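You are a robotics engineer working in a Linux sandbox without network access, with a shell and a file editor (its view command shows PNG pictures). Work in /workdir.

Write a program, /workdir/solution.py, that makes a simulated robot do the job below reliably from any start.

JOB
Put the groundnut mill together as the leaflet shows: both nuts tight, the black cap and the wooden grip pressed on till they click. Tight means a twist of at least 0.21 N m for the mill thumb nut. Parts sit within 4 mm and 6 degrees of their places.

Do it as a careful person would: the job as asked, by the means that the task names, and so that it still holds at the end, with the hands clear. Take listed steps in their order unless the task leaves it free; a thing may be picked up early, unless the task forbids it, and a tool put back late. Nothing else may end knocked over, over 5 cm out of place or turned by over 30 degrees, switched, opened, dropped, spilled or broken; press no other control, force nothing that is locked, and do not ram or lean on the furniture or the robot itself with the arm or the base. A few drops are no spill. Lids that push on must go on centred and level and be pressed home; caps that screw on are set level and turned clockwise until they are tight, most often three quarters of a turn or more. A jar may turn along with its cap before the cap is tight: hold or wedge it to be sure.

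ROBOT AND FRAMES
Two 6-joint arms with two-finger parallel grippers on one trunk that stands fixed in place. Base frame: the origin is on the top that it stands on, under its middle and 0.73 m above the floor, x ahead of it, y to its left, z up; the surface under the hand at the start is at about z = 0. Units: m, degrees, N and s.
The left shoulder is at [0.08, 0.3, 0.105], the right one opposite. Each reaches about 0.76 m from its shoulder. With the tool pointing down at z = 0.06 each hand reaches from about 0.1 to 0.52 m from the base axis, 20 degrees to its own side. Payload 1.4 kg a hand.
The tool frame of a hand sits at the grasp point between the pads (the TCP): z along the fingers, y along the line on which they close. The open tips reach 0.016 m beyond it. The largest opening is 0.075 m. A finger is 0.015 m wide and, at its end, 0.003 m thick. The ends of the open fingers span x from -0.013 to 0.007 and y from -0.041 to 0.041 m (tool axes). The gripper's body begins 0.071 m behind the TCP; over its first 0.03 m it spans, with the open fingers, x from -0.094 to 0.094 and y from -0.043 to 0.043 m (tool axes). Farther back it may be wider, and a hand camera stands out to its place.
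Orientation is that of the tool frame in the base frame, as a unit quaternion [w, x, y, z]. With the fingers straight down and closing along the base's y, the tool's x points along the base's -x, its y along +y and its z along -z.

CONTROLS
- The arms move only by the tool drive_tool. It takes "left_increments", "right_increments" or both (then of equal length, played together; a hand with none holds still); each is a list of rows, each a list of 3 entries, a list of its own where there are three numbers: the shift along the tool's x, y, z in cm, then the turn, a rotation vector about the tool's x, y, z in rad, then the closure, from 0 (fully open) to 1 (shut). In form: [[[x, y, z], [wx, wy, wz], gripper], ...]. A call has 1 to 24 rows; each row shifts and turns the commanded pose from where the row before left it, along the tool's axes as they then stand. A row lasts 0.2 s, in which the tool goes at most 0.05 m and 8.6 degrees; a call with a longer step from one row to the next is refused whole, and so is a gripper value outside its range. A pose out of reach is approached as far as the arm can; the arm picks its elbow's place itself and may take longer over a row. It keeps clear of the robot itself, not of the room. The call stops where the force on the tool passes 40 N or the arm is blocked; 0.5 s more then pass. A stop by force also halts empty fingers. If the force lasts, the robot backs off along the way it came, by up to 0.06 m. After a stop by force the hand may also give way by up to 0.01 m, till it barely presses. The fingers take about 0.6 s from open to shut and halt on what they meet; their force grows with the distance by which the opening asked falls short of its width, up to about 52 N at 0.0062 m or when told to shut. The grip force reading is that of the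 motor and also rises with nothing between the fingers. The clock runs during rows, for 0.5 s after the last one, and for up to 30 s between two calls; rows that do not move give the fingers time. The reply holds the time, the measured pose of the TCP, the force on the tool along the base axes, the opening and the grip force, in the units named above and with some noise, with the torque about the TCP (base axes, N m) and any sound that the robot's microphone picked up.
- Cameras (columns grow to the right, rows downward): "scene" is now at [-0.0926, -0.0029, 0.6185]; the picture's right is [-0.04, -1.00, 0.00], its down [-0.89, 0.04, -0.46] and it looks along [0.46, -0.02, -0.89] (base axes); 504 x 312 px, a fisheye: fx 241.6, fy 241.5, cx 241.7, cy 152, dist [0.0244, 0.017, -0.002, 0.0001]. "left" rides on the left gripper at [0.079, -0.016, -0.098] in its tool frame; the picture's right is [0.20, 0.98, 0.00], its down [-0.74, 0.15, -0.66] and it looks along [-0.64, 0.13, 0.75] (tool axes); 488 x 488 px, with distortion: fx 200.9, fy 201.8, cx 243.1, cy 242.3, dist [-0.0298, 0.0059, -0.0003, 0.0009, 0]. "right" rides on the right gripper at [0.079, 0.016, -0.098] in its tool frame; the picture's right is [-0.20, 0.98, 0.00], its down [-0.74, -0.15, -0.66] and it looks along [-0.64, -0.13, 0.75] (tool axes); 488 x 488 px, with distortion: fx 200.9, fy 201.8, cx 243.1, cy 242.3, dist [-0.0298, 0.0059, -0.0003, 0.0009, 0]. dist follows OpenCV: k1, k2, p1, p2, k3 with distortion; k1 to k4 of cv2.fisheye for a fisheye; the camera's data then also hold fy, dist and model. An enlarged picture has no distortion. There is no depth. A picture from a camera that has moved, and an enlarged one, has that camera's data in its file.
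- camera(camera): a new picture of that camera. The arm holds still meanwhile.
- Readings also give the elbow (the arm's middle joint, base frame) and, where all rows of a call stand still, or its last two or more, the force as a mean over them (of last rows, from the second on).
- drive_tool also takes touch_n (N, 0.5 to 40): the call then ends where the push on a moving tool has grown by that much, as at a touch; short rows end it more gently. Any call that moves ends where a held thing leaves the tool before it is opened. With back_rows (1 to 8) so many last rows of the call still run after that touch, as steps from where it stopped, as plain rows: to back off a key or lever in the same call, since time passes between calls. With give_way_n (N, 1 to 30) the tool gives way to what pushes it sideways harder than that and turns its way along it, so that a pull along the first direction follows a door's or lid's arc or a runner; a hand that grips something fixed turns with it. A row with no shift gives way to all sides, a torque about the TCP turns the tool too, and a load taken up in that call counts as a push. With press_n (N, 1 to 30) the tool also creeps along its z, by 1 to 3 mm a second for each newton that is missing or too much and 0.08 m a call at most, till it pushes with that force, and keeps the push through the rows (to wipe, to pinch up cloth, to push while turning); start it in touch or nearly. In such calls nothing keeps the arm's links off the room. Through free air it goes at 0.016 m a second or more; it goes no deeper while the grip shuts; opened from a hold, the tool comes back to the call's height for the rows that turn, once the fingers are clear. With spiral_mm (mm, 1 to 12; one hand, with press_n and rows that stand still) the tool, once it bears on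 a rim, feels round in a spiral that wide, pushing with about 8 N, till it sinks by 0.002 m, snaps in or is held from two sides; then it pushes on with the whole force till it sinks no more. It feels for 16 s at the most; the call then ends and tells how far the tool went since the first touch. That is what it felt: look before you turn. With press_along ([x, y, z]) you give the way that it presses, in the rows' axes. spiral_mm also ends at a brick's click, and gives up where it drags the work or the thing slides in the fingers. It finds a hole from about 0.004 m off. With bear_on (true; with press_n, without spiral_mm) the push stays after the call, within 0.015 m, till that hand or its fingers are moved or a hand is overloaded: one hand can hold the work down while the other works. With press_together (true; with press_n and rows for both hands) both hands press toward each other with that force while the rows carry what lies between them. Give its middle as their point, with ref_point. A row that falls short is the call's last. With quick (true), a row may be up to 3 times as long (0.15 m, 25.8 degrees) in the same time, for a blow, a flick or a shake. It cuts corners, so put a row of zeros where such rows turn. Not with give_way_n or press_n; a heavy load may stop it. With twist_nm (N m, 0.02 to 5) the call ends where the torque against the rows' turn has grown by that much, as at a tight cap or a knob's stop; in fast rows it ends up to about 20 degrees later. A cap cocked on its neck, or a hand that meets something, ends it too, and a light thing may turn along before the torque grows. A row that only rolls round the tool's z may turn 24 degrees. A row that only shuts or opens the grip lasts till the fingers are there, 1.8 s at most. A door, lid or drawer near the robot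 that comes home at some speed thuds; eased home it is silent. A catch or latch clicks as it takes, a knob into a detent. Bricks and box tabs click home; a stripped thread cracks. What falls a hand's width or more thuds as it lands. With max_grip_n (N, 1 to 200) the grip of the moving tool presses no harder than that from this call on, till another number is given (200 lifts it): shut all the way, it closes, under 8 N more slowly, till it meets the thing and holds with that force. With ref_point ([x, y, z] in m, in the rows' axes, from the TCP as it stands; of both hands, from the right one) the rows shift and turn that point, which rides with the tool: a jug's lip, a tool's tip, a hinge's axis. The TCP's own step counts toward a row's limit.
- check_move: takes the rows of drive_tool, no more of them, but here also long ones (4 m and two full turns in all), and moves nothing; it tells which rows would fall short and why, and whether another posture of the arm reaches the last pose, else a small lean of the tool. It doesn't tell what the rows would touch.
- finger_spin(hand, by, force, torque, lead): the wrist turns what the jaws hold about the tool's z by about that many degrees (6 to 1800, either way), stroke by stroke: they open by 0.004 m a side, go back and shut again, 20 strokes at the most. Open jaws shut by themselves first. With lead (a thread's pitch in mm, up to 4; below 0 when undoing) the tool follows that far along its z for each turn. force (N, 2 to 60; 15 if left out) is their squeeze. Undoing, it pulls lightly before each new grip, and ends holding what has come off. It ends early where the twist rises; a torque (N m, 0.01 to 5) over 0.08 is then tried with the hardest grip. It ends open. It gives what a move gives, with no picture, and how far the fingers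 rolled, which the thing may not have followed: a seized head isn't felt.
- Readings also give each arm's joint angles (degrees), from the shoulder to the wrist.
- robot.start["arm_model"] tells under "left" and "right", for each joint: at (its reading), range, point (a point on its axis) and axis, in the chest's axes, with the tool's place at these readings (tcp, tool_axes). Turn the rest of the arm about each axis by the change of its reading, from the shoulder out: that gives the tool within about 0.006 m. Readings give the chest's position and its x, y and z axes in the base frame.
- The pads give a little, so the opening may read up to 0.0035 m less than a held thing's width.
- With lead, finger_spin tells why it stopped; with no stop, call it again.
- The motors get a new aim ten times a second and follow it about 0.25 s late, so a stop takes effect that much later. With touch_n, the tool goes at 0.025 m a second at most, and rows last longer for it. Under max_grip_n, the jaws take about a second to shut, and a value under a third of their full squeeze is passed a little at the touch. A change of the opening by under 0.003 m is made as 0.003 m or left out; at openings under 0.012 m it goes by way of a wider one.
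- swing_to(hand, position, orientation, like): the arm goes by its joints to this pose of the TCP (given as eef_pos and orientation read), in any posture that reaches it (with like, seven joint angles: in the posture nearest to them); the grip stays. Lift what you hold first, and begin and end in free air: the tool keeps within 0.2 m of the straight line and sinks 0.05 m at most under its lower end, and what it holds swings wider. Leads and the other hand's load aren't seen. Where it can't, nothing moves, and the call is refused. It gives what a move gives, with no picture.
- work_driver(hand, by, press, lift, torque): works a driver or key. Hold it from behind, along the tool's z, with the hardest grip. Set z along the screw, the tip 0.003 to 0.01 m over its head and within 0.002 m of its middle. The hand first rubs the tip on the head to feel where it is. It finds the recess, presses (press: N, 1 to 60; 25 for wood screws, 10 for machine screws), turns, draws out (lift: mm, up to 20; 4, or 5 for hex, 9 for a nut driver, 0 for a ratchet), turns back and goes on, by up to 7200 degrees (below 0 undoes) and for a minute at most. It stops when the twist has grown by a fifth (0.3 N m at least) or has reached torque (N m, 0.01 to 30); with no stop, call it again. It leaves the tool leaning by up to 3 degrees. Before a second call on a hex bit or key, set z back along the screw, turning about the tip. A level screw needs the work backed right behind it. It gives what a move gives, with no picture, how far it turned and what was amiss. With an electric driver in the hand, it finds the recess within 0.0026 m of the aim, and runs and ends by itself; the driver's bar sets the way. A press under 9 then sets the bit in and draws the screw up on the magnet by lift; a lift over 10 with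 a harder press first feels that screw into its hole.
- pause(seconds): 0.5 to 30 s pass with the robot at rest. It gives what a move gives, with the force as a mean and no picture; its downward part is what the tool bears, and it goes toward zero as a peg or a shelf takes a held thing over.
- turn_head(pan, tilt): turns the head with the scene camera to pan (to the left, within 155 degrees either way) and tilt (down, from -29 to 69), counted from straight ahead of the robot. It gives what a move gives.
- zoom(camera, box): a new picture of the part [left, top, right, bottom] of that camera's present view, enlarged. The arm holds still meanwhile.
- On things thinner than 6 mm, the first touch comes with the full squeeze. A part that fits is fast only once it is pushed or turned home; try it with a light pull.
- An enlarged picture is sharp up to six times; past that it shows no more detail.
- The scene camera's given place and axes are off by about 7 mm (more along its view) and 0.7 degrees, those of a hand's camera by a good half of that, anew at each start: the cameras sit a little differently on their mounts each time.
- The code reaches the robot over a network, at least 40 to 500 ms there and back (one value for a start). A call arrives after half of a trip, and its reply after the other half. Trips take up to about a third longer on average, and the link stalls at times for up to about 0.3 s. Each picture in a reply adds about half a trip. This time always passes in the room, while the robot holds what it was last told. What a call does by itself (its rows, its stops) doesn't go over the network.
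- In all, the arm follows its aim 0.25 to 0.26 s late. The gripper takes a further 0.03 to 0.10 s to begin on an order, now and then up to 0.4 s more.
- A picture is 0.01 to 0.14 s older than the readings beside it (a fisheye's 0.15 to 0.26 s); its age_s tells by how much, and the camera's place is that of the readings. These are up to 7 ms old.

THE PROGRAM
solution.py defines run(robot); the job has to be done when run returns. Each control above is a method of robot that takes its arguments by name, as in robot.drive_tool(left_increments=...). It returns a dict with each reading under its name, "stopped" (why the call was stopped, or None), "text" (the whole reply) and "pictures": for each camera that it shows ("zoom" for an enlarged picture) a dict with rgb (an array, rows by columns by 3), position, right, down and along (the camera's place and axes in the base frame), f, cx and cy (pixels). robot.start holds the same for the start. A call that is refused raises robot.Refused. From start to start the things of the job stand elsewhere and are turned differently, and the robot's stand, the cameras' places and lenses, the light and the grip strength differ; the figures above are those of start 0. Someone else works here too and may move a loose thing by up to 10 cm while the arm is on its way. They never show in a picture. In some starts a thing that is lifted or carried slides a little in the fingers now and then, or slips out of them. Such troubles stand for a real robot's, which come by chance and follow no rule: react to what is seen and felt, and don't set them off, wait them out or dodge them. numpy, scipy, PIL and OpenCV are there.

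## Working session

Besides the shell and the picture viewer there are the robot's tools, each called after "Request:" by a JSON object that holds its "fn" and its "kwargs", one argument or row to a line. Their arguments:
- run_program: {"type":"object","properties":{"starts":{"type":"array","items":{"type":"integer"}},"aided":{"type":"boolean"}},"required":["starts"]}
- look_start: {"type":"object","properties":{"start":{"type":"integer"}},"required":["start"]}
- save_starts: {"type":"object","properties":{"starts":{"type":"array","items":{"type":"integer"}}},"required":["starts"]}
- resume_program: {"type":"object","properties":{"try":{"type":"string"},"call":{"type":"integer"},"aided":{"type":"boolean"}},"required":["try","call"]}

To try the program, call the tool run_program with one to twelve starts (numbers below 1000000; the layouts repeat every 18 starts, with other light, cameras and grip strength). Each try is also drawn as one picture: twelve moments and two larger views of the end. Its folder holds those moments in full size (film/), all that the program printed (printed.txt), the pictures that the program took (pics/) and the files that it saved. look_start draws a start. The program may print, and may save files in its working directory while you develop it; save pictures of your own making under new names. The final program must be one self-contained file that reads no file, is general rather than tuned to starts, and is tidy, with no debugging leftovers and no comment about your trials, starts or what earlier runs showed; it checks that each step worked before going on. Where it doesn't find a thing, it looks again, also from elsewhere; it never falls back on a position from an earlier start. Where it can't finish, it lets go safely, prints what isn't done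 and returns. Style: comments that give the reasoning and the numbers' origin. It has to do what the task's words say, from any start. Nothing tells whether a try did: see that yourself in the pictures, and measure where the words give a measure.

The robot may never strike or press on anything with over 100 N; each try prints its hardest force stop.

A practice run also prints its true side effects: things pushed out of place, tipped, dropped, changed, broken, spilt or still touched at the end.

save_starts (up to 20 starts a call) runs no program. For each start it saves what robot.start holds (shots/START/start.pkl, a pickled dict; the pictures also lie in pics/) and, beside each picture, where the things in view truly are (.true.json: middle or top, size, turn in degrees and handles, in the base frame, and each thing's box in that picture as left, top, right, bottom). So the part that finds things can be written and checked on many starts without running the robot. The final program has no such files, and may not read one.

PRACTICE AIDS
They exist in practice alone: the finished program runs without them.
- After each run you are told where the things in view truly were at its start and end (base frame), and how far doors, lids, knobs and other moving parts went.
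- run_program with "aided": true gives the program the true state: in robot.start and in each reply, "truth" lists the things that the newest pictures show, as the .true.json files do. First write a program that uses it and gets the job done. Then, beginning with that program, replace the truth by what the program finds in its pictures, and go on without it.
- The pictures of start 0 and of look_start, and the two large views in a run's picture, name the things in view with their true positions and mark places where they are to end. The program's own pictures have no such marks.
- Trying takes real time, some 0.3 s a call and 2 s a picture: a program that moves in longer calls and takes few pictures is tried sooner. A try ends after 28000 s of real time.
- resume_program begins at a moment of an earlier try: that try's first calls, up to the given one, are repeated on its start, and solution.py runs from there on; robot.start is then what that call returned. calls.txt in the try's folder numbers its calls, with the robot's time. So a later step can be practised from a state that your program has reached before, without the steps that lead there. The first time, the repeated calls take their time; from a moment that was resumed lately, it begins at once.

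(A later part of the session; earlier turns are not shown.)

```bash
cd /workdir/dev; W=200 ./lg 055_start121 775 900 | head -120
```

```text
[783] DROPPED cap [268, -155, 11] yaw 30 tilt 86
[783] TROUBLE the cap has slipped out of the fingers 
[793] SURVEY [410.02 116.44] [('holder', [488, -54]), ('grip', [277, -97]), ('cap', [269, -153])]
[793] TRUTH [('paste bowl', [405, 121, 47], 0), ('mill spindle', [405, 120, 124], 0), ('lower burr', [405, 119, 70], 0), ('upper burr', [405, 119, 88], 0), ('feed worm', [405, 120, 115], 0), ('mill ho
[793] === TAKE cap right merit 0.31 at [ 269.39 -153.38 10.99] head -61 tilt 0 -> head -30 tilt 0 pt [ 0. 0. 11.] twist 0 skew 0 [268.66 15. ]
[796] sight cap sup 0.62 d [-6.45 -0.03 -2.71] r [-0.92 -0.55 1.93]
[796] learn right [-0.13 0.38 0.01 -3.93 -0.72 -0.99] [-10.58 -1.17 4.01] [0.11 0.66 0.44]
[796] reconsider cap sup 0.25 d [ 0.04 -0.09 -0.2 ] r [-0.12 -0.05 -0.02]
[796] reconsider cap sup 0.72 d [ 0.08 -0.19 -0.24] r [-0.74 -0.44 0.2 ]
[796] reconsider cap sup 0.27 d [ 0.01 -0.1 -0.2 ] r [-0.09 0.09 0.01]
[799] sight cap sup 0.66 d [ 2.16 -0.84 -0.53] r [-0.11 -0.07 0.4 ]
[799] learn right [-0.11 0.34 -0.05 -3.89 -0.72 -0.97] [-12.82 -0.56 4.42] [0.1 0.79 0.44]
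[802] sight cap sup 0.62 d [ 0.81 -0.24 -4.54] r [-0.09 -0.05 -0.49]
[802] learn right [-0.12 0.36 -0.04 -3.89 -0.71 -0.97] [-13.57 -0.31 3.41] [0.1 0.89 0.44]
[817] === TAKE cap right merit 0.39 at [260. 20. 10.85] head 150 tilt 32 -> head 50 tilt 58 pt [ 0. 0. 11.] twist 0 skew 0 SEAT
[821] sight cap sup 0.63 d [-1.04 5.13 1.39] r [-0.34 -0.58 -0.54]
[821] learn right [-0.09 0.37 -0.01 -3.89 -0.73 -0.95] [-15.48 -5.74 -0.17] [ 0.08 -1.14 0.47]
[824] sight cap sup 0.63 d [-0.33 -0.57 0.43] r [-0.07 -0.12 -0.17]
[824] learn right [-0.1 0.37 -0.01 -3.9 -0.72 -0.95] [-15.1 -5.21 -0.55] [ 0.09 -1.27 0.47]
[827] sight cap sup 0.41 d [ 2.34 -1.1 -3.9 ] r [-0.09 -0.15 -0.34]
[827] sight cap sup 0.53 d [ 2.42 -1.12 -4.26] r [ 0.16 0.27 -0.58]
[827] sight cap sup 0.28 d [ 1.97 -0.99 -4. ] r [-0.01 -0.01 -0.54]
[827] sight cap sup 0.40 d [ 2.23 -1.26 -3.83] r [-0.09 -0.14 9.59]
[827] sight cap sup 0.27 d [ 3.9 0.91 -1.05] r [ -0. -0.01 -12.63]
[827] learn right [-0.14 0.32 -0.03 -3.95 -0.67 -0.97] [-17.37 -4.37 -3.09] [ 0.11 -3.9 0.44]
[836] learn right [-0.11 0.33 -0.08 -3.91 -0.78 -1.03] [-19.44 -2.03 -0.35] [ 0.42 -0.31 -0.44]
[836] OBS cap [ -3.61 -4.33 226.15] lean [1.42 0.46] yaw 49.4 TRUE [404, 117, 233] yaw -17 tilt 179
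[841] learn right [-0.1 0.35 -0.07 -3.97 -0.89 -0.9 ] [-19.11 -2.22 -0.84] [ 0.68 -0.1 -0.38]
[842] second_eye stand sup 0.64 d [ 0.55 -0.03 0.12] r [ 0.02 0.03 -0.02]
[842] see_lean peg sup 0.65 d [ 0.01 -0. 0.18] r [-0.34 0.54 0. ]
[842] see_lean peg sup 0.65 d [ 0.01 -0. 0.18] r [-0.33 0.54 0. ]
[842] see_lean peg sup 0.65 d [ 0.01 -0. 0.18] r [-0.33 0.54 0. ]
[842] see_lean peg sup 0.63 d [ 0.01 -0.01 0.19] r [-0.25 0.45 -0. ]
[842] see_lean peg sup 0.63 d [ 0.01 -0.01 0.19] r [-0.25 0.45 -0. ]
[842] PEG [1.63 1. 0.17] TRUE [405, 120, 124] yaw -68 tilt 1
[842] OBS cap [ 1.14 0.57 220.89] lean [-0.78 0.1 ] yaw 49.0 TRUE [411, 123, 227] yaw -17 tilt 179
[847] learn right [-0.05 0.34 -0.06 -4.01 -0.86 -0.88] [-20.37 -1.69 -0.13] [ 0.46 -0.17 -0.45]
[848] second_eye stand sup 0.65 d [ 0.55 -0.04 0.1 ] r [ 0.03 0.04 -0.02]
[848] see_lean peg sup 0.63 d [ 0.02 -0.01 0.15] r [-0.26 0.62 0. ]
[848] see_lean peg sup 0.63 d [ 0.02 -0.01 0.15] r [-0.26 0.62 0. ]
[848] see_lean peg sup 0.63 d [ 0.02 -0.01 0.15] r [-0.26 0.62 0. ]
[848] see_lean peg sup 0.63 d [ 0.02 -0.01 0.15] r [-0.26 0.62 0. ]
[848] see_lean peg sup 0.63 d [ 0.02 -0.01 0.15] r [-0.26 0.62 0. ]
[848] PEG [1.89 0.77 0.13] TRUE [405, 120, 124] yaw -68 tilt 1
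[848] OBS cap [ -2.19 2.18 220.83] lean [ 0.48 -0.03] yaw 50.5 TRUE [407, 125, 227] yaw -16 tilt 180
[853] learn right [-0.02 0.3 -0.06 -4.05 -0.86 -0.9 ] [-21.03 -1.01 -0.38] [ 0.41 -0.22 -0.57]
[854] second_eye stand sup 0.64 d [ 0.59 -0.05 0.11] r [ 0.03 0.03 -0.03]
[854] see_lean peg sup 0.67 d [ 0.02 -0. 0.22] r [-0.19 0.45 0. ]
[854] see_lean peg sup 0.62 d [ 0.01 -0.01 0.22] r [-0.16 0.42 0. ]
[854] see_lean peg sup 0.65 d [0.02 0. 0.22] r [-0.33 0.6 -0. ]
[854] see_lean peg sup 0.65 d [0.02 0. 0.22] r [-0.32 0.59 -0. ]
[854] see_lean peg sup 0.67 d [ 0.02 -0. 0.22] r [-0.22 0.48 0. ]
[854] PEG [1.46 0.65 0.21] TRUE [405, 120, 124] yaw -68 tilt 1
[854] OBS cap [ 1.4 1.61 220.9 ] lean [-1.18 -0.91] yaw 49.5 TRUE [411, 124, 227] yaw -17 tilt 178
[859] learn right [-0.06 0.36 -0.05 -4.05 -0.79 -0.88] [-19.71 -1.76 0.13] [ 0.27 -0.25 -0.39]
[860] second_eye stand sup 0.65 d [ 0.62 -0.01 0.02] r [ 0.03 0.04 -0.03]
[860] see_lean peg sup 0.64 d [0.01 0.01 0.02] r [-0.23 0.59 -0. ]
[860] see_lean peg sup 0.64 d [0.01 0.01 0.02] r [-0.23 0.59 -0. ]
[860] see_lean peg sup 0.62 d [0.01 0.01 0.03] r [-0.19 0.55 -0. ]
[860] see_lean peg sup 0.64 d [0.01 0.01 0.02] r [-0.23 0.59 -0. ]
[860] see_lean peg sup 0.62 d [0.01 0.01 0.03] r [-0.17 0.52 -0. ]
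[860] PEG [1.78 0.71 0.01] TRUE [405, 120, 124] yaw -68 tilt 1
[860] OBS cap [ 0.66 -1.05 220.7 ] lean [0.78 0.39] yaw 49.7 TRUE [410, 122, 227] yaw -18 tilt 179
[862] learn right [-0.09 0.42 -0.04 -4.04 -0.81 -0.83] [-19.24 -2.17 0.81] [ 0.37 -0.26 -0.17]
[863] second_eye stand sup 0.64 d [ 0.61 -0.01 0.04] r [ 0.02 0.03 -0.02]
[863] see_lean peg sup 0.62 d [-0. 0.01 0.11] r [-0.31 0.24 -0. ]
[863] see_lean peg sup 0.61 d [-0. 0.02 0.11] r [-0.42 0.35 0. ]
[863] see_lean peg sup 0.61 d [-0. 0.02 0.11] r [-0.42 0.35 0. ]
[863] see_lean peg sup 0.61 d [-0. 0.02 0.11] r [-0.41 0.35 0. ]
[863] see_lean peg sup 0.61 d [-0. 0.02 0.11] r [-0.41 0.34 0. ]
[863] PEG [0.71 0.93 0.11] TRUE [404, 120, 124] yaw -68 tilt 0
[863] OBS cap [ 5.92 3. 218.9 ] lean [ 0.69 -0.16] yaw 49.5 TRUE [415, 125, 224] yaw -19 tilt 179
[865] learn right [-0.17 0.35 -0.05 -3.98 -0.85 -0.9 ] [-17.96 -2.42 -0.98] [ 0.71 -0.08 -0.12]
[866] second_eye stand sup 0.65 d [ 0.52 -0.03 0.08] r [ 0.03 0.04 -0.02]
[866] see_lean peg sup 0.51 d [-0. 0.01 0.13] r [-0.42 0.17 0. ]
[866] see_lean peg sup 0.53 d [-0. 0.01 0.13] r [-0.42 0.18 0. ]
[866] see_lean peg sup 0.53 d [-0. 0.01 0.13] r [-0.42 0.18 0. ]
[866] see_lean peg sup 0.52 d [-0. 0.01 0.13] r [-0.42 0.17 0. ]
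[866] see_lean peg sup 0.53 d [-0. 0.01 0.13] r [-0.42 0.18 0. ]
[866] PEG [0.55 1.28 0.13] TRUE [405, 120, 124] yaw -68 tilt 1
[866] OBS cap [ 9.32 -2.81 214.97] lean [1.03 0.75] yaw 48.1 TRUE [418, 118, 220] yaw -20 tilt 179
[871] learn right [-0.04 0.32 -0.07 -4.01 -0.83 -0.9 ] [-20.23 -1.8 -0.72] [ 0.33 -0.07 -0.44]
[872] second_eye stand sup 0.65 d [ 0.54 -0.04 0.09] r [ 0.03 0.04 -0.02]
[872] see_lean peg sup 0.47 d [0. 0.01 0.14] r [-0.29 0.59 -0. ]
[872] see_lean peg sup 0.47 d [0. 0.01 0.14] r [-0.29 0.59 -0. ]
[872] see_lean peg sup 0.47 d [0. 0.01 0.14] r [-0.29 0.59 -0. ]
[872] see_lean peg sup 0.47 d [0. 0.01 0.14] r [-0.29 0.59 -0. ]
[872] see_lean peg sup 0.47 d [0. 0.01 0.14] r [-0.29 0.58 -0. ]
[872] PEG [1.76 0.88 0.13] TRUE [405, 120, 124] yaw -68 tilt 0
[872] OBS cap [ -4.13 3.16 221.09] lean [ 2.62 -1.75] yaw 51.0 TRUE [406, 125, 227] yaw -17 tilt 177
[877] learn right [-0.17 0.35 -0.05 -3.95 -0.84 -0.92] [-17.96 -2.45 -1.27] [ 0.65 0.01 -0.2 ]
[878] second_eye stand sup 0.64 d [ 0.52 -0.05 0.14] r [ 0.03 0.03 -0.02]
[878] see_lean peg sup 0.51 d [-0. -0.01 0.14] r [-0.17 -0.11 -0. ]
[878] see_lean peg sup 0.50 d [-0. -0.01 0.14] r [-0.13 -0.14 -0. ]
[878] see_lean peg sup 0.49 d [-0. -0. 0.13] r [-0.24 -0.03 -0. ]
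[878] see_lean peg sup 0.49 d [-0. -0. 0.13] r [-0.24 -0.03 -0. ]
[878] see_lean peg sup 0.50 d [-0. -0.01 0.14] r [-0.17 -0.11 -0. ]
[878] PEG [-0.32 0.52 0.14] TRUE [404, 120, 124] yaw -68 tilt 0
[878] OBS cap [ 6.2 -1.69 219.38] lean [-1.45 1.28] yaw 48.4 TRUE [413, 121, 226] yaw -19 tilt 178
[883] learn right [-0.05 0.31 -0.06 -4.02 -0.84 -0.88] [-19.77 -1.61 -1.01] [ 0.32 -0.04 -0.35]
[884] second_eye stand sup 0.63 d [ 0.52 -0.07 0.19] r [ 0.03 0.03 -0.02]
[884] see_lean peg sup 0.54 d [ 0.01 -0.03 0.14] r [ 0.09 -0.13 -0. ]
[884] see_lean peg sup 0.54 d [ 0.01 -0.03 0.14] r [ 0.09 -0.13 -0. ]
[884] see_lean peg sup 0.54 d [ 0.01 -0.03 0.14] r [ 0.09 -0.13 -0. ]
[884] see_lean peg sup 0.60 d [ 0.02 -0.01 0.12] r [-0.29 0.29 0. ]
[884] see_lean peg sup 0.54 d [ 0.01 -0.03 0.14] r [ 0.09 -0.13 -0. ]
[884] PEG [0.88 0.84 0.12] TRUE [405, 120, 124] yaw -67 tilt 1
[884] OBS cap [ -3.74 2.68 220.89] lean [ 1.03 -1.37] yaw 50.5 TRUE [405, 125, 227] yaw -18 tilt 178
[889] learn right [-0.1 0.37 -0.06 -3.99 -0.85 -0.87] [-19.2 -2.47 -0.53] [ 0.56 -0.21 -0.3 ]
[890] second_eye stand sup 0.65 d [ 0.56 -0.03 0.04] r [ 0.03 0.04 -0.03]
[890] see_lean peg sup 0.65 d [0.01 0.01 0.13] r [-0.28 0.51 0. ]
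[890] see_lean peg sup 0.59 d [ 0.01 -0.01 0.15] r [-0.09 0.33 0. ]
[890] see_lean peg sup 0.65 d [0.01 0.01 0.13] r [-0.27 0.51 -0. ]
[890] see_lean peg sup 0.59 d [ 0.01 -0.01 0.15] r [-0.06 0.3 0. ]
[890] see_lean peg sup 0.65 d [0.01 0.01 0.13] r [-0.28 0.51 -0. ]
[890] PEG [1.54 0.82 0.12] TRUE [406, 120, 124] yaw -68 tilt 0
[890] OBS cap [ 0.18 -1.99 220.9 ] lean [-0.17 0.81] yaw 49.5 TRUE [410, 121, 227] yaw -18 tilt 179
[892] learn right [-0.09 0.4 -0.05 -4.03 -0.84 -0.84] [-19.25 -2.17 0.48] [ 0.5 -0.26 -0.22]
[893] second_eye stand sup 0.65 d [ 0.61 -0.01 -0.02] r [ 0.03 0.04 -0.03]
[893] see_lean peg sup 0.63 d [0.01 0. 0.19] r [-0.37 0.5 -0. ]
```

```bash
cd /workdir/dev; W=200 ./lg 055_start124 750 900 | head -120
```

```text
[751] sight cap sup 0.79 d [-0. -0.7 -0.24] r [ 0.02 0.1 -0.03]
[751] learn left [-0.16 0.11 -0.15 -0.28 -1.16 -5. ] [ 4.38 6.44 -0.29] [-0.4 -0.08 0.25]
[758] DROPPED cap [155, 39, 11] yaw 168 tilt 163
[758] TROUBLE the cap has slipped out of the fingers 
[768] SURVEY [411.19 265.67] [('holder', [436, 60]), ('grip', [270, -7]), ('cap', [164, 33])]
[768] TRUTH [('paste bowl', [406, 270, 47], 0), ('mill spindle', [404, 270, 124], 0), ('lower burr', [404, 270, 70], 0), ('upper burr', [404, 270, 88], 0), ('feed worm', [404, 270, 115], 0), ('mill ho
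[768] === TAKE cap left merit 0.68 at [164.35 33.42 10. ] head -70 tilt 28 -> head -21 tilt 28 pt [ 0. 0. 11.] twist 0 skew 0 SEAT
[772] sight cap sup 0.86 d [-2.62 -3.13 6.33] r [-0.18 0.13 -0. ]
[772] learn left [-0.16 0.14 -0.13 -0.27 -1.16 -5. ] [ 4.76 5.64 -4.3 ] [-0.26 0.12 0.16]
[772] reconsider cap sup 0.86 d [ 0.01 -0.02 -0.02] r [-0.07 0.04 -0. ]
[772] reconsider cap sup 0.35 d [ 1.19 -2.28 -0.58] r [-0.08 -0.04 -0.56]
[772] reconsider cap sup 0.85 d [ 0.81 -2.09 -1.82] r [-0.13 0.05 -0.03]
[775] sight cap sup 0.85 d [-0.93 -0.26 0.19] r [-0.01 0.12 0.01]
[775] learn left [-0.16 0.15 -0.13 -0.27 -1.16 -5. ] [ 5.63 5.87 -4.49] [-0.36 0.09 0.22]
[777] sight cap sup 0.85 d [ 1.12 0.06 -0.08] r [-0.03 0.07 -0. ]
[777] learn left [-0.16 0.14 -0.13 -0.28 -1.15 -5.01] [ 4.5 5.83 -4.4 ] [-0.43 0.1 0.25]
[784] learn left [-0.18 0.14 -0.1 -0.3 -1.14 -5. ] [2.48 1.34 1.95] [-0.16 -0.01 0.26]
[784] OBS cap [ 2.89 -2.25 233.81] lean [-0.43 -0.34] yaw -10.5 TRUE [406, 269, 241] yaw -133 tilt 179
[787] learn left [-0.18 0.13 -0.11 -0.29 -1.14 -5. ] [2.69 1.38 1.67] [-0.14 0.17 0.21]
[788] second_eye stand sup 0.58 d [ 0.27 0.31 -0.74] r [0.03 0. 0.01]
[788] see_lean peg sup 0.60 d [-0.01 0.02 -0. ] r [ 0.1 -0.32 0. ]
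[788] see_lean peg sup 0.60 d [-0.01 0.02 -0. ] r [ 0.1 -0.32 0. ]
[788] see_lean peg sup 0.59 d [-0.01 0.02 -0. ] r [ 0.1 -0.32 -0. ]
[788] see_lean peg sup 0.59 d [-0.01 0.02 -0. ] r [ 0.1 -0.32 0. ]
[788] see_lean peg sup 0.60 d [-0.01 0.02 -0. ] r [ 0.1 -0.33 0. ]
[788] PEG [-0.99 -0.28 -0. ] TRUE [404, 270, 124] yaw -44 tilt 0
[788] OBS cap [ -0.05 1.07 220.68] lean [-0.81 -0.09] yaw -10.4 TRUE [402, 271, 227] yaw -133 tilt 179
[790] learn left [-0.18 0.16 -0.1 -0.3 -1.14 -5. ] [2.31 1.86 3.38] [-0.22 -0.15 0.22]
[791] second_eye stand sup 0.57 d [ 0.07 0.21 -0.71] r [0.04 0. 0.02]
[791] see_lean peg sup 0.60 d [ 0. -0. -0.] r [ 0.13 0.37 -0. ]
[791] see_lean peg sup 0.60 d [ 0. -0. -0.] r [ 0.13 0.37 -0. ]
[791] see_lean peg sup 0.60 d [ 0. -0. -0.] r [0.13 0.37 0. ]
[791] see_lean peg sup 0.60 d [ 0. -0. -0.] r [ 0.13 0.37 -0. ]
[791] see_lean peg sup 0.60 d [ 0. -0. -0.] r [0.13 0.37 0. ]
[791] PEG [ 1.11 -0.38 -0. ] TRUE [405, 270, 123] yaw -44 tilt 0
[791] OBS cap [ 0.51 0.88 220.72] lean [-1.23 0.17] yaw -10.5 TRUE [405, 271, 227] yaw -133 tilt 178
[793] learn left [-0.17 0.14 -0.1 -0.3 -1.14 -5.01] [2.75 1.69 1.83] [-0.19 0.1 0.15]
[794] second_eye stand sup 0.57 d [ 0.13 0.22 -0.6 ] r [ 0.04 -0. 0.03]
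[794] see_lean peg sup 0.56 d [-0.01 0.01 0.08] r [ 0.18 -0.12 -0. ]
[794] see_lean peg sup 0.57 d [-0.01 0.01 0.08] r [ 0.18 -0.12 -0. ]
[794] see_lean peg sup 0.57 d [-0.01 0.01 0.08] r [ 0.18 -0.12 0. ]
[794] see_lean peg sup 0.57 d [-0.01 0.01 0.08] r [ 0.18 -0.12 -0. ]
[794] see_lean peg sup 0.57 d [-0.01 0.01 0.08] r [ 0.18 -0.12 -0. ]
[794] PEG [-0.37 -0.54 0.08] TRUE [405, 270, 124] yaw -44 tilt 1
[794] OBS cap [ 2.72 0.95 222.48] lean [-1.31 0.37] yaw -10.5 TRUE [406, 271, 229] yaw -133 tilt 178
[799] learn left [-0.17 0.14 -0.1 -0.31 -1.15 -5. ] [2.94 3.07 2.15] [-0.12 -0.02 0.07]
[800] second_eye stand sup 0.57 d [-0.01 0.13 -0.56] r [0.05 0. 0.03]
[800] see_lean peg sup 0.59 d [-0. -0.02 -0. ] r [ 0.32 -0.1 -0. ]
[800] see_lean peg sup 0.59 d [-0. -0.02 -0. ] r [ 0.32 -0.1 -0. ]
[800] see_lean peg sup 0.59 d [-0. -0.02 -0. ] r [ 0.32 -0.1 0. ]
[800] see_lean peg sup 0.59 d [-0. -0.02 -0. ] r [ 0.32 -0.1 0. ]
[800] see_lean peg sup 0.59 d [-0. -0.02 -0. ] r [ 0.32 -0.1 -0. ]
[800] PEG [-0.31 -0.97 -0. ] TRUE [405, 270, 124] yaw -44 tilt 0
[800] OBS cap [ -0.53 1.49 220.63] lean [ 0.45 -0.5 ] yaw -10.5 TRUE [403, 271, 227] yaw -132 tilt 180
[805] learn left [-0.17 0.15 -0.1 -0.31 -1.14 -5.01] [2.86 3.58 2.66] [-0.29 -0.02 0.06]
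[806] second_eye stand sup 0.58 d [ 0.22 0.29 -0.75] r [ 0.03 -0. 0.02]
[806] see_lean peg sup 0.61 d [0. 0. 0.] r [ 0.31 0.04 -0. ]
[806] see_lean peg sup 0.61 d [0. 0. 0.] r [0.31 0.04 0. ]
[806] see_lean peg sup 0.61 d [0. 0. 0.] r [ 0.31 0.05 -0. ]
[806] see_lean peg sup 0.61 d [0. 0. 0.] r [ 0.31 0.05 -0. ]
[806] see_lean peg sup 0.61 d [ 0. -0. -0.] r [ 0.31 0.05 -0. ]
[806] PEG [ 0.15 -0.93 -0. ] TRUE [405, 270, 124] yaw -44 tilt 0
[806] OBS cap [ -0.19 1. 220.57] lean [ 0.26 -0.95] yaw -10.6 TRUE [403, 271, 227] yaw -132 tilt 179
[808] learn left [-0.17 0.17 -0.1 -0.29 -1.13 -5.01] [1.87 3.57 6.2 ] [-0.41 -0.73 0.05]
[809] second_eye stand sup 0.57 d [-0.03 0.13 -0.68] r [0.04 0. 0.03]
[809] see_lean peg sup 0.57 d [ 0. -0.01 -0. ] r [ 0.19 0.29 -0. ]
[809] see_lean peg sup 0.57 d [ 0. -0.01 -0. ] r [0.19 0.28 0. ]
[809] see_lean peg sup 0.57 d [ 0. -0.01 -0. ] r [0.18 0.29 0. ]
[809] see_lean peg sup 0.58 d [ 0. -0.01 -0. ] r [ 0.19 0.29 -0. ]
[809] see_lean peg sup 0.58 d [ 0. -0.01 -0. ] r [ 0.19 0.29 -0. ]
[809] PEG [ 0.87 -0.56 -0. ] TRUE [405, 270, 123] yaw -44 tilt 0
[809] OBS cap [ 1.05 0.47 220.33] lean [ 0.01 -1.2 ] yaw -10.5 TRUE [405, 270, 227] yaw -132 tilt 179
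[811] learn left [-0.17 0.15 -0.09 -0.31 -1.14 -5.01] [2.98 2.9 2.39] [-0.34 -0.08 0.07]
[812] second_eye stand sup 0.57 d [-0.03 0.17 -0.51] r [ 0.02 -0. 0.03]
[812] see_lean peg sup 0.69 d [-0. -0.01 -0. ] r [ 0.21 0.27 -0. ]
[812] see_lean peg sup 0.69 d [-0. -0.01 -0. ] r [ 0.21 0.28 -0. ]
[812] see_lean peg sup 0.69 d [-0. -0.01 -0. ] r [ 0.21 0.27 -0. ]
[812] see_lean peg sup 0.69 d [-0. -0.01 -0. ] r [ 0.21 0.28 -0. ]
[812] see_lean peg sup 0.68 d [-0. -0.01 -0. ] r [ 0.21 0.27 -0. ]
[812] PEG [ 0.84 -0.64 -0. ] TRUE [405, 270, 124] yaw -44 tilt 0
[812] OBS cap [ 1.78 -0.02 220.57] lean [-0.08 -1.29] yaw -10.6 TRUE [406, 270, 227] yaw -133 tilt 179
[814] learn left [-0.17 0.17 -0.1 -0.3 -1.13 -5.01] [2.08 3.29 5.18] [-0.39 -0.59 0.05]
[815] second_eye stand sup 0.56 d [ 0.1 0.19 -0.71] r [0.03 0. 0.03]
[815] see_lean peg sup 0.71 d [-0. -0.01 -0. ] r [0.19 0.34 0. ]
[815] see_lean peg sup 0.71 d [-0. -0.01 -0. ] r [ 0.19 0.34 -0. ]
[815] see_lean peg sup 0.71 d [-0. -0.01 -0. ] r [0.19 0.34 0. ]
[815] see_lean peg sup 0.71 d [-0. -0.01 -0. ] r [0.19 0.34 0. ]
[815] see_lean peg sup 0.73 d [ 0. -0. -0.] r [ 0.18 0.35 -0. ]
[815] PEG [ 1.04 -0.55 -0. ] TRUE [405, 270, 123] yaw -44 tilt 0
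[815] OBS cap [ 2.53 -0.32 220.36] lean [-0.56 -1.26] yaw -10.6 TRUE [407, 270, 227] yaw -133 tilt 179
[817] learn left [-0.17 0.15 -0.09 -0.31 -1.14 -5. ] [2.99 3.1 2.32] [-0.28 -0.1 0.1 ]
[818] second_eye stand sup 0.56 d [ 0.18 0.25 -0.75] r [ 0.03 -0. 0.02]
[818] see_lean peg sup 0.68 d [ 0. 0. -0.] r [0.26 0.18 0. ]
[818] see_lean peg sup 0.68 d [ 0. -0. -0.] r [0.26 0.19 0. ]
[818] see_lean peg sup 0.68 d [ 0. -0. -0.] r [ 0.26 0.22 -0. ]
[818] see_lean peg sup 0.68 d [ 0. -0. -0.] r [0.26 0.22 0. ]
[818] see_lean peg sup 0.68 d [ 0. -0. -0.] r [ 0.26 0.18 -0. ]
[818] PEG [ 0.66 -0.77 -0. ] TRUE [405, 270, 124] yaw -44 tilt 0
[818] OBS cap [ 2.98 -0.71 220.51] lean [-0.36 -1.06] yaw -10.7 TRUE [407, 269, 227] yaw -133 tilt 179
[823] learn left [-0.17 0.14 -0.09 -0.32 -1.14 -5. ] [3.29 2.65 2.6 ] [-0.35 -0.12 0.23]
[824] second_eye stand sup 0.58 d [-0.15 -0.01 -0.43] r [ 0.04 -0. 0.03]
[824] see_lean peg sup 0.60 d [-0.01 0.01 -0. ] r [ 0.21 -0.41 0. ]
[824] see_lean peg sup 0.60 d [-0.01 0.01 -0. ] r [ 0.21 -0.41 -0. ]
[824] see_lean peg sup 0.60 d [-0.01 0.01 -0. ] r [ 0.21 -0.41 -0. ]
[824] see_lean peg sup 0.60 d [-0.01 0.01 -0. ] r [ 0.2 -0.41 0. ]
[824] see_lean peg sup 0.60 d [-0.01 0.01 -0. ] r [ 0.2 -0.41 -0. ]
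[824] PEG [-1.25 -0.6 -0.01] TRUE [404, 270, 124] yaw -43 tilt 1
[824] OBS cap [ -0.56 -1.25 220.71] lean [-1.13 0.32] yaw -10.8 TRUE [402, 269, 227] yaw -133 tilt 178
[829] learn left [-0.17 0.15 -0.07 -0.34 -1.14 -5. ] [3.62 1.7 3.28] [-0.2 -0.3 0.32]
[830] second_eye stand sup 0.57 d [-0.14 0.02 -0.46] r [0.04 0.01 0.02]
[830] see_lean peg sup 0.60 d [-0.02 0.02 -0. ] r [-0. -0.53 0. ]
[830] see_lean peg sup 0.38 d [ 0.03 -0.07 -0. ] r [2.22 1.03 0.01]
[830] see_lean peg sup 0.60 d [-0.02 0.02 -0. ] r [-0. -0.53 0. ]
[830] see_lean peg sup 0.60 d [-0.02 0.02 -0. ] r [-0. -0.53 0. ]
[830] see_lean peg sup 0.60 d [-0.02 0.02 -0. ] r [-0. -0.53 -0. ]
[830] PEG [-1.62 0.03 -0.01] TRUE [404, 270, 124] yaw -43 tilt 1
[830] OBS cap [ -1.3 -1.46 220.75] lean [-0.7 0.38] yaw -10.7 TRUE [401, 269, 227] yaw -132 tilt 179
[834] learn left [-0.17 0.15 -0.07 -0.34 -1.15 -5. ] [3.64 1.2 3.06] [-0.07 -0.37 0.35]
[835] second_eye stand sup 0.57 d [-0.02 0.13 -0.64] r [0.04 0. 0.02]
[835] see_lean peg sup 0.57 d [-0.01 0.02 -0. ] r [-0.12 -0.43 0. ]
```

```bash
cd /workdir/dev; ls ../runs/055_start124 | head -30; ls ../runs/055_start124/pics | wc -l; cat /tmp/mm.py; grep -n "" ../runs/055_start124/calls.txt | awk '$0 ~ / 7[67][0-9]\./' | head -40
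```

```text
calls.txt
f0014_identify_spindle.jpg
f0016_get_bearings_stand.jpg
f0019_get_bearings_stand.jpg
f0022_sight_bowl.jpg
f0033_reconsider_bowl.jpg
f0033_sight_bowl.jpg
f0036_sight_bowl.jpg
f0038_sight_bowl.jpg
f0060_reconsider_bowl.jpg
f0060_sight_bowl.jpg
f0063_sight_bowl.jpg
f0065_sight_bowl.jpg
f0070_see_hold_bowl.jpg
f0073_get_bearings_stand.jpg
f0073_see_hold_bowl.jpg
f0075_get_bearings_stand.jpg
f0075_see_hold_bowl.jpg
f0077_get_bearings_stand.jpg
f0077_see_hold_bowl.jpg
f0079_get_bearings_stand.jpg
f0079_see_hold_bowl.jpg
f0083_get_bearings_stand.jpg
f0083_inspect.jpg
f0085_see_lean_peg.jpg
f0085_sight_holder.jpg
f0087_see_lean_peg.jpg
f0087_sight_holder.jpg
f0089_see_lean_peg.jpg
f0089_sight_holder.jpg
1280
import sys,glob,cv2
sys.path.insert(0,'/workdir/dev'); from mont import mont
d=sys.argv[1]; a,b=int(sys.argv[2]),int(sys.argv[3]); step=int(sys.argv[4]) if len(sys.argv)>4 else 1
fs=[f for f in sorted(glob.glob(f'/workdir/runs/{d}/pics/*.png'),key=lambda f:int(f.split('/')[-1].split('_')[0])) if a<=int(f.split('/')[-1].split('_')[0])<=b][::step]
mont([cv2.imread(f)[...,::-1] for f in fs],int(sys.argv[5]) if len(sys.argv)>5 else 4,int(sys.argv[6]) if len(sys.argv)>6 else 330,'/tmp/m.png',[f.split('/')[-1][:-4] for f in fs]); print(len(fs))
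427:427 761.3 s drive_tool
428:428 763.3 s drive_tool
429:429 763.4 s zoom
430:430 766.4 s drive_tool
431:431 766.5 s zoom
432:432 767.9 s drive_tool
433:433 770.0 s drive_tool
434:434 771.4 s drive_tool
435:435 773.1 s drive_tool
436:436 778.8 s drive_tool
```

```bash
cd /workdir/dev; ls ../runs/055_start124 | grep -i "_cap" | head -20; ls ../runs/055_start121 | grep -i "_cap" | head -20; ./pic 055_start124 450 3 f074*cap f077*cap | tail -1
```

```text
f0747_sight_cap.jpg
f0749_sight_cap.jpg
f0751_sight_cap.jpg
f0772_reconsider_cap.jpg
f0772_sight_cap.jpg
f0775_sight_cap.jpg
f0777_sight_cap.jpg
f0782_see_hold_cap.jpg
f0784_see_hold_cap.jpg
f0788_see_hold_cap.jpg
f0791_see_hold_cap.jpg
f0794_see_hold_cap.jpg
f0800_see_hold_cap.jpg
f0806_see_hold_cap.jpg
f0809_see_hold_cap.jpg
f0812_see_hold_cap.jpg
f0815_see_hold_cap.jpg
f0818_see_hold_cap.jpg
f0824_see_hold_cap.jpg
f0830_see_hold_cap.jpg
f0768_sight_cap.jpg
f0772_sight_cap.jpg
f0774_sight_cap.jpg
f0796_reconsider_cap.jpg
f0796_sight_cap.jpg
f0799_sight_cap.jpg
f0802_sight_cap.jpg
f0809_see_hold_cap.jpg
f0811_see_hold_cap.jpg
f0821_sight_cap.jpg
f0824_sight_cap.jpg
f0827_sight_cap.jpg
f0832_see_hold_cap.jpg
f0836_see_hold_cap.jpg
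f0842_see_hold_cap.jpg
f0848_see_hold_cap.jpg
f0854_see_hold_cap.jpg
f0860_see_hold_cap.jpg
f0863_see_hold_cap.jpg
f0866_see_hold_cap.jpg
6
```

View /tmp/m.png

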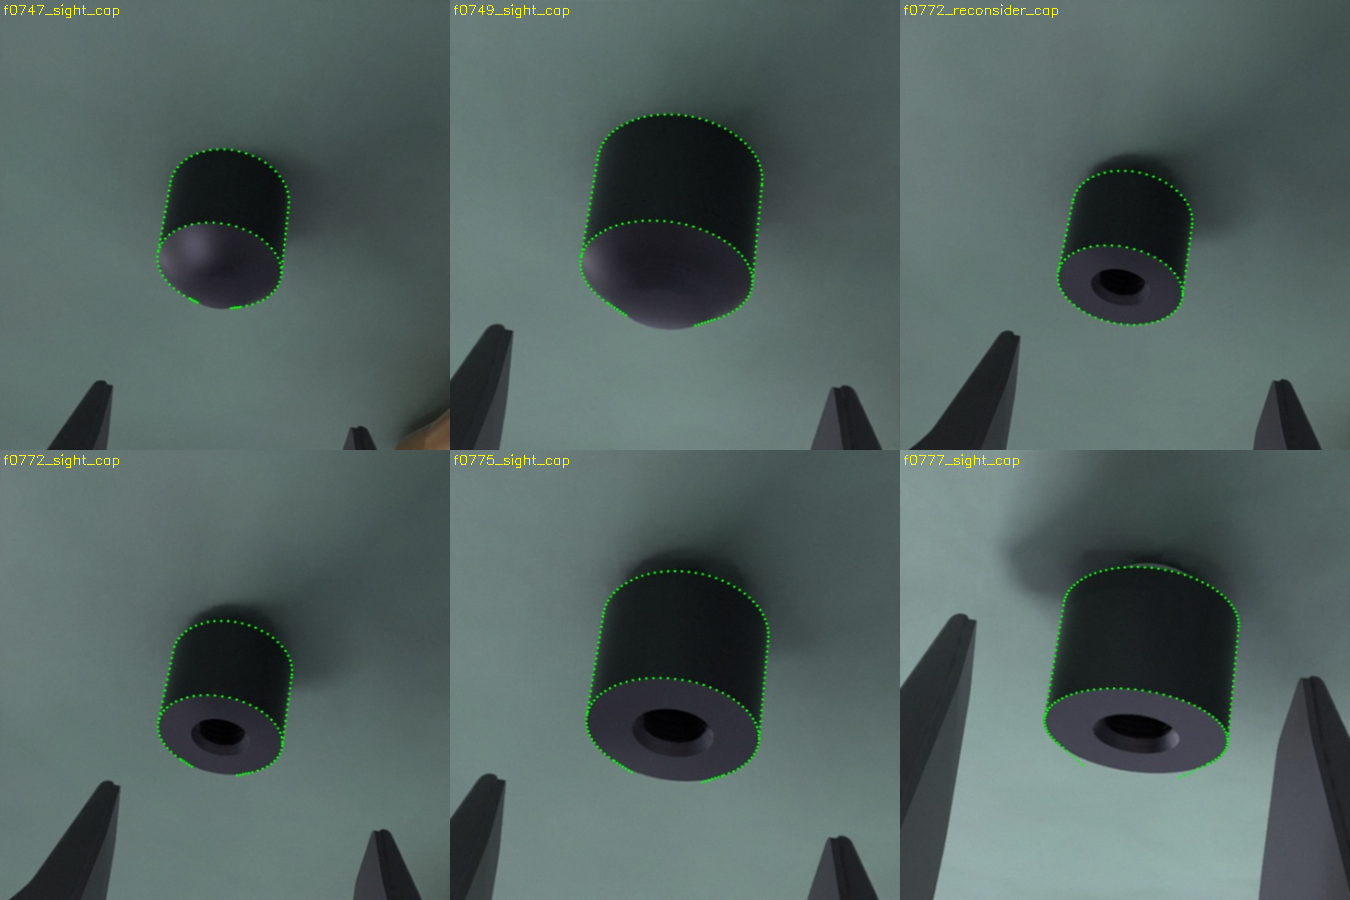

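```bash
cd /workdir/dev; ./pic 055_start121 400 4 f079*cap f080*cap f082*cap f083*cap| tail -1
```

```text
10
```

View /tmp/m.png

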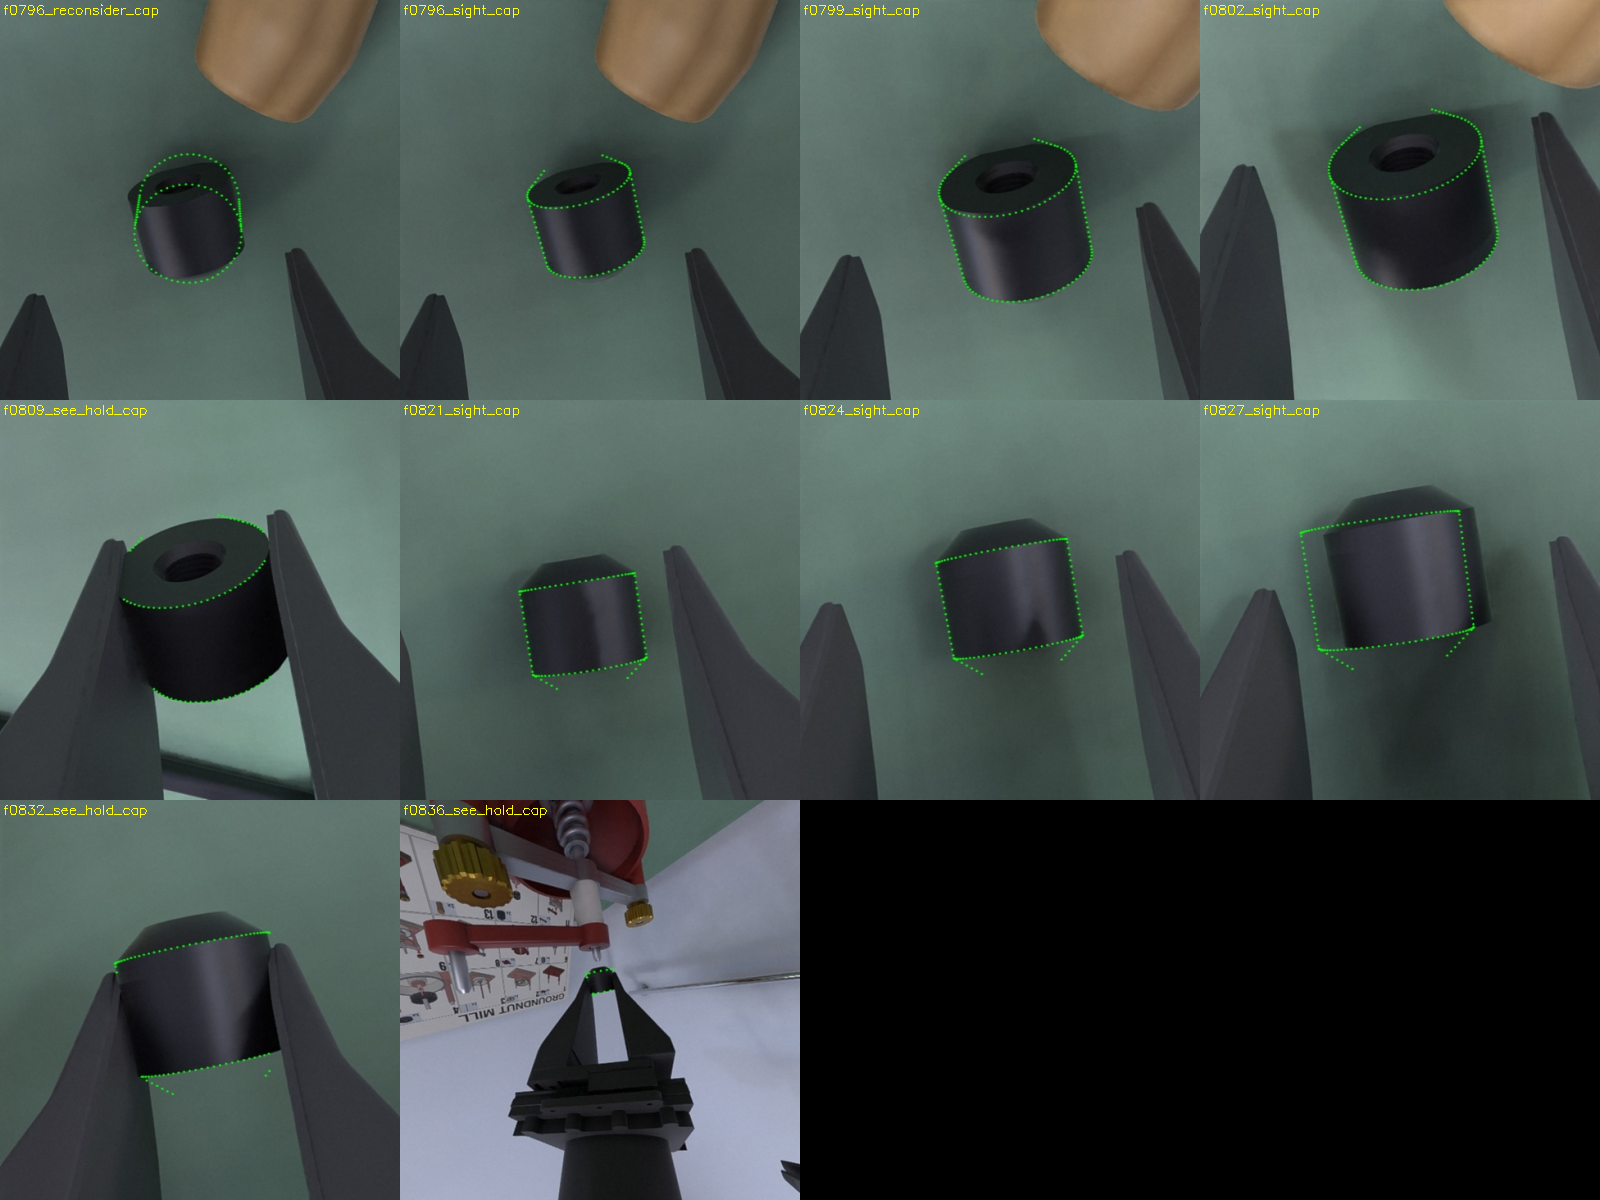

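```bash
cd /workdir/dev; ls slips; grep -H "slipped out" ../runs/0[345]*/printed.txt | grep -v "^../runs/055" | awk -F/ '{print $3, $NF}' | sort | uniq | cut -c1-140; grep -h "DROPPED crank\|DROPPED spindle\|DROPPED collar\|DROPPED cap\|DROPPED grip\|DROPPED worm\|DROPPED bridge" ../runs/055_*/log.txt | sort -k3,3 | cut -c1-100
```

```text
slips
033_start4 printed.txt:140 the worm is not where it was; 191 the hopper has slipped out of the fingers; 488 the right hand was stopped: it w
036_start14 printed.txt:139 the upper burr has slipped out of the fingers; 330 the bridge has slipped out of the fingers; 921 the grip is no
036_start3 printed.txt:490 the crank has slipped out of the fingers; 491 there is no free way for the left arm; 492 there is no free way for
036_start4 printed.txt:175 the worm has slipped out of the fingers; 220 the hopper is not where it was; 241 the left arm was stopped on its 
037_start12 printed.txt:28 the bowl has slipped out of the fingers; 159 a move would leave the arm's reach; 163 a move would leave the arm's
037_start13 printed.txt:347 the fingers did not get to the worm: stopped in row 3 (left ; 441 the worm lies otherwise than it seemed; 514 th
038_start29 printed.txt:172 the left arm was stopped on its way: stopped in row 6 (left ; 687 the grip has slipped out of the fingers; 786 t
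041_start28 printed.txt:279 the bridge has slipped out of the fingers; 586 the crank lies otherwise than it seemed; DONE
041_start36 printed.txt:115 the lower burr has slipped out of the fingers; DONE
041_start47 printed.txt:245 the bridge has slipped out of the fingers; 753 the grip has slipped out of the fingers; DONE
041_start53 printed.txt:288 the nut has slipped out of the fingers; 414 the nut is not where it was; 421 no arm can bring the nut from where
042_start53 state_8.pkl 629 the crank has slipped out of the fingers; 878 the grip does not go on; DONE
046_start57 printed.txt:600 the crank is not where it was; 626 the crank has slipped out of the fingers; The mill is together.
046_start63 printed.txt:179 the worm has slipped out of the fingers; The mill is together.
046_start67 printed.txt:287 the nut has slipped out of the fingers; The mill is together.
046_start68 printed.txt:108 the lower burr is not where it was; 345 the left arm was stopped on its way: stopped in row 10 (left; 456 the nu
050_start61 printed.txt:186 the worm has slipped out of the fingers; The mill is together.
051_start85 printed.txt:14 the stand does not show; 124 the spindle binds on its way down; 131 the left hand has caught on something; 144 th
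052_start108 printed.txt:Mishap: the hopper has slipped out of the fingers
052_start109 printed.txt:Mishap: the nut has slipped out of the fingers
052_start112 printed.txt:Mishap: the lower burr has slipped out of the fingers
052_start114 printed.txt:Mishap: the hopper has slipped out of the fingers
052_start116 printed.txt:Mishap: the grip has slipped out of the fingers
052_start117 printed.txt:Mishap: the bridge has slipped out of the fingers
052_start117 printed.txt:Mishap: the lower burr has slipped out of the fingers
[307] DROPPED bridge [219, 216, 7] yaw 137 tilt 0
[312] DROPPED bridge [279, 158, 7] yaw 94 tilt 0
[326] DROPPED bridge [209, 78, 7] yaw 79 tilt 0
[333] DROPPED bridge [229, 95, 7] yaw 142 tilt 0
[360] DROPPED bridge [198, 51, 7] yaw -109 tilt 0
[380] DROPPED bridge [254, 176, 7] yaw -84 tilt 0
[400] DROPPED bridge [145, 105, 7] yaw 159 tilt 0
[415] DROPPED bridge [127, 85, 7] yaw 139 tilt 0
[758] DROPPED cap [155, 39, 11] yaw 168 tilt 163
[783] DROPPED cap [268, -155, 11] yaw 30 tilt 86
[848] DROPPED cap [228, -258, 10] yaw 119 tilt 0
[892] DROPPED cap [422, -70, 11] yaw -58 tilt 86
[641] DROPPED collar [494, 129, 10] yaw -50 tilt 90
[685] DROPPED collar [486, -222, 15] yaw -57 tilt 0
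[688] DROPPED collar [537, -284, 10] yaw -64 tilt 90
[720] DROPPED collar [501, 151, 15] yaw -162 tilt 0
[727] DROPPED collar [213, -238, 10] yaw 18 tilt 90
[782] DROPPED collar [-47, -112, 10] yaw -24 tilt 90
[878] DROPPED collar [409, -97, 15] yaw 130 tilt 0
[668] DROPPED crank [529, 106, 21] yaw -83 tilt 0
[718] DROPPED crank [552, 172, 21] yaw -84 tilt 0
[769] DROPPED crank [482, 1, 21] yaw -103 tilt 0
[777] DROPPED crank [503, 165, 21] yaw -73 tilt 0
[782] DROPPED crank [520, 279, 21] yaw -138 tilt 0
[817] DROPPED crank [478, 85, 21] yaw 87 tilt 0
[944] DROPPED crank [545, 46, 12] yaw 72 tilt 91
[1022] DROPPED grip [273, -35, 13] yaw 55 tilt 86
[1359] DROPPED grip [218, -162, 13] yaw -114 tilt 86
[943] DROPPED grip [337, -190, 13] yaw 101 tilt 86
[107] DROPPED spindle [522, -211, 44] yaw -88 tilt 111
[87] DROPPED spindle [586, -2, 28] yaw -77 tilt 106
[238] DROPPED worm [460, -311, 17] yaw 111 tilt 0
[250] DROPPED worm [220, -82, 17] yaw 116 tilt 0
[265] DROPPED worm [372, -270, 17] yaw 148 tilt 0
```

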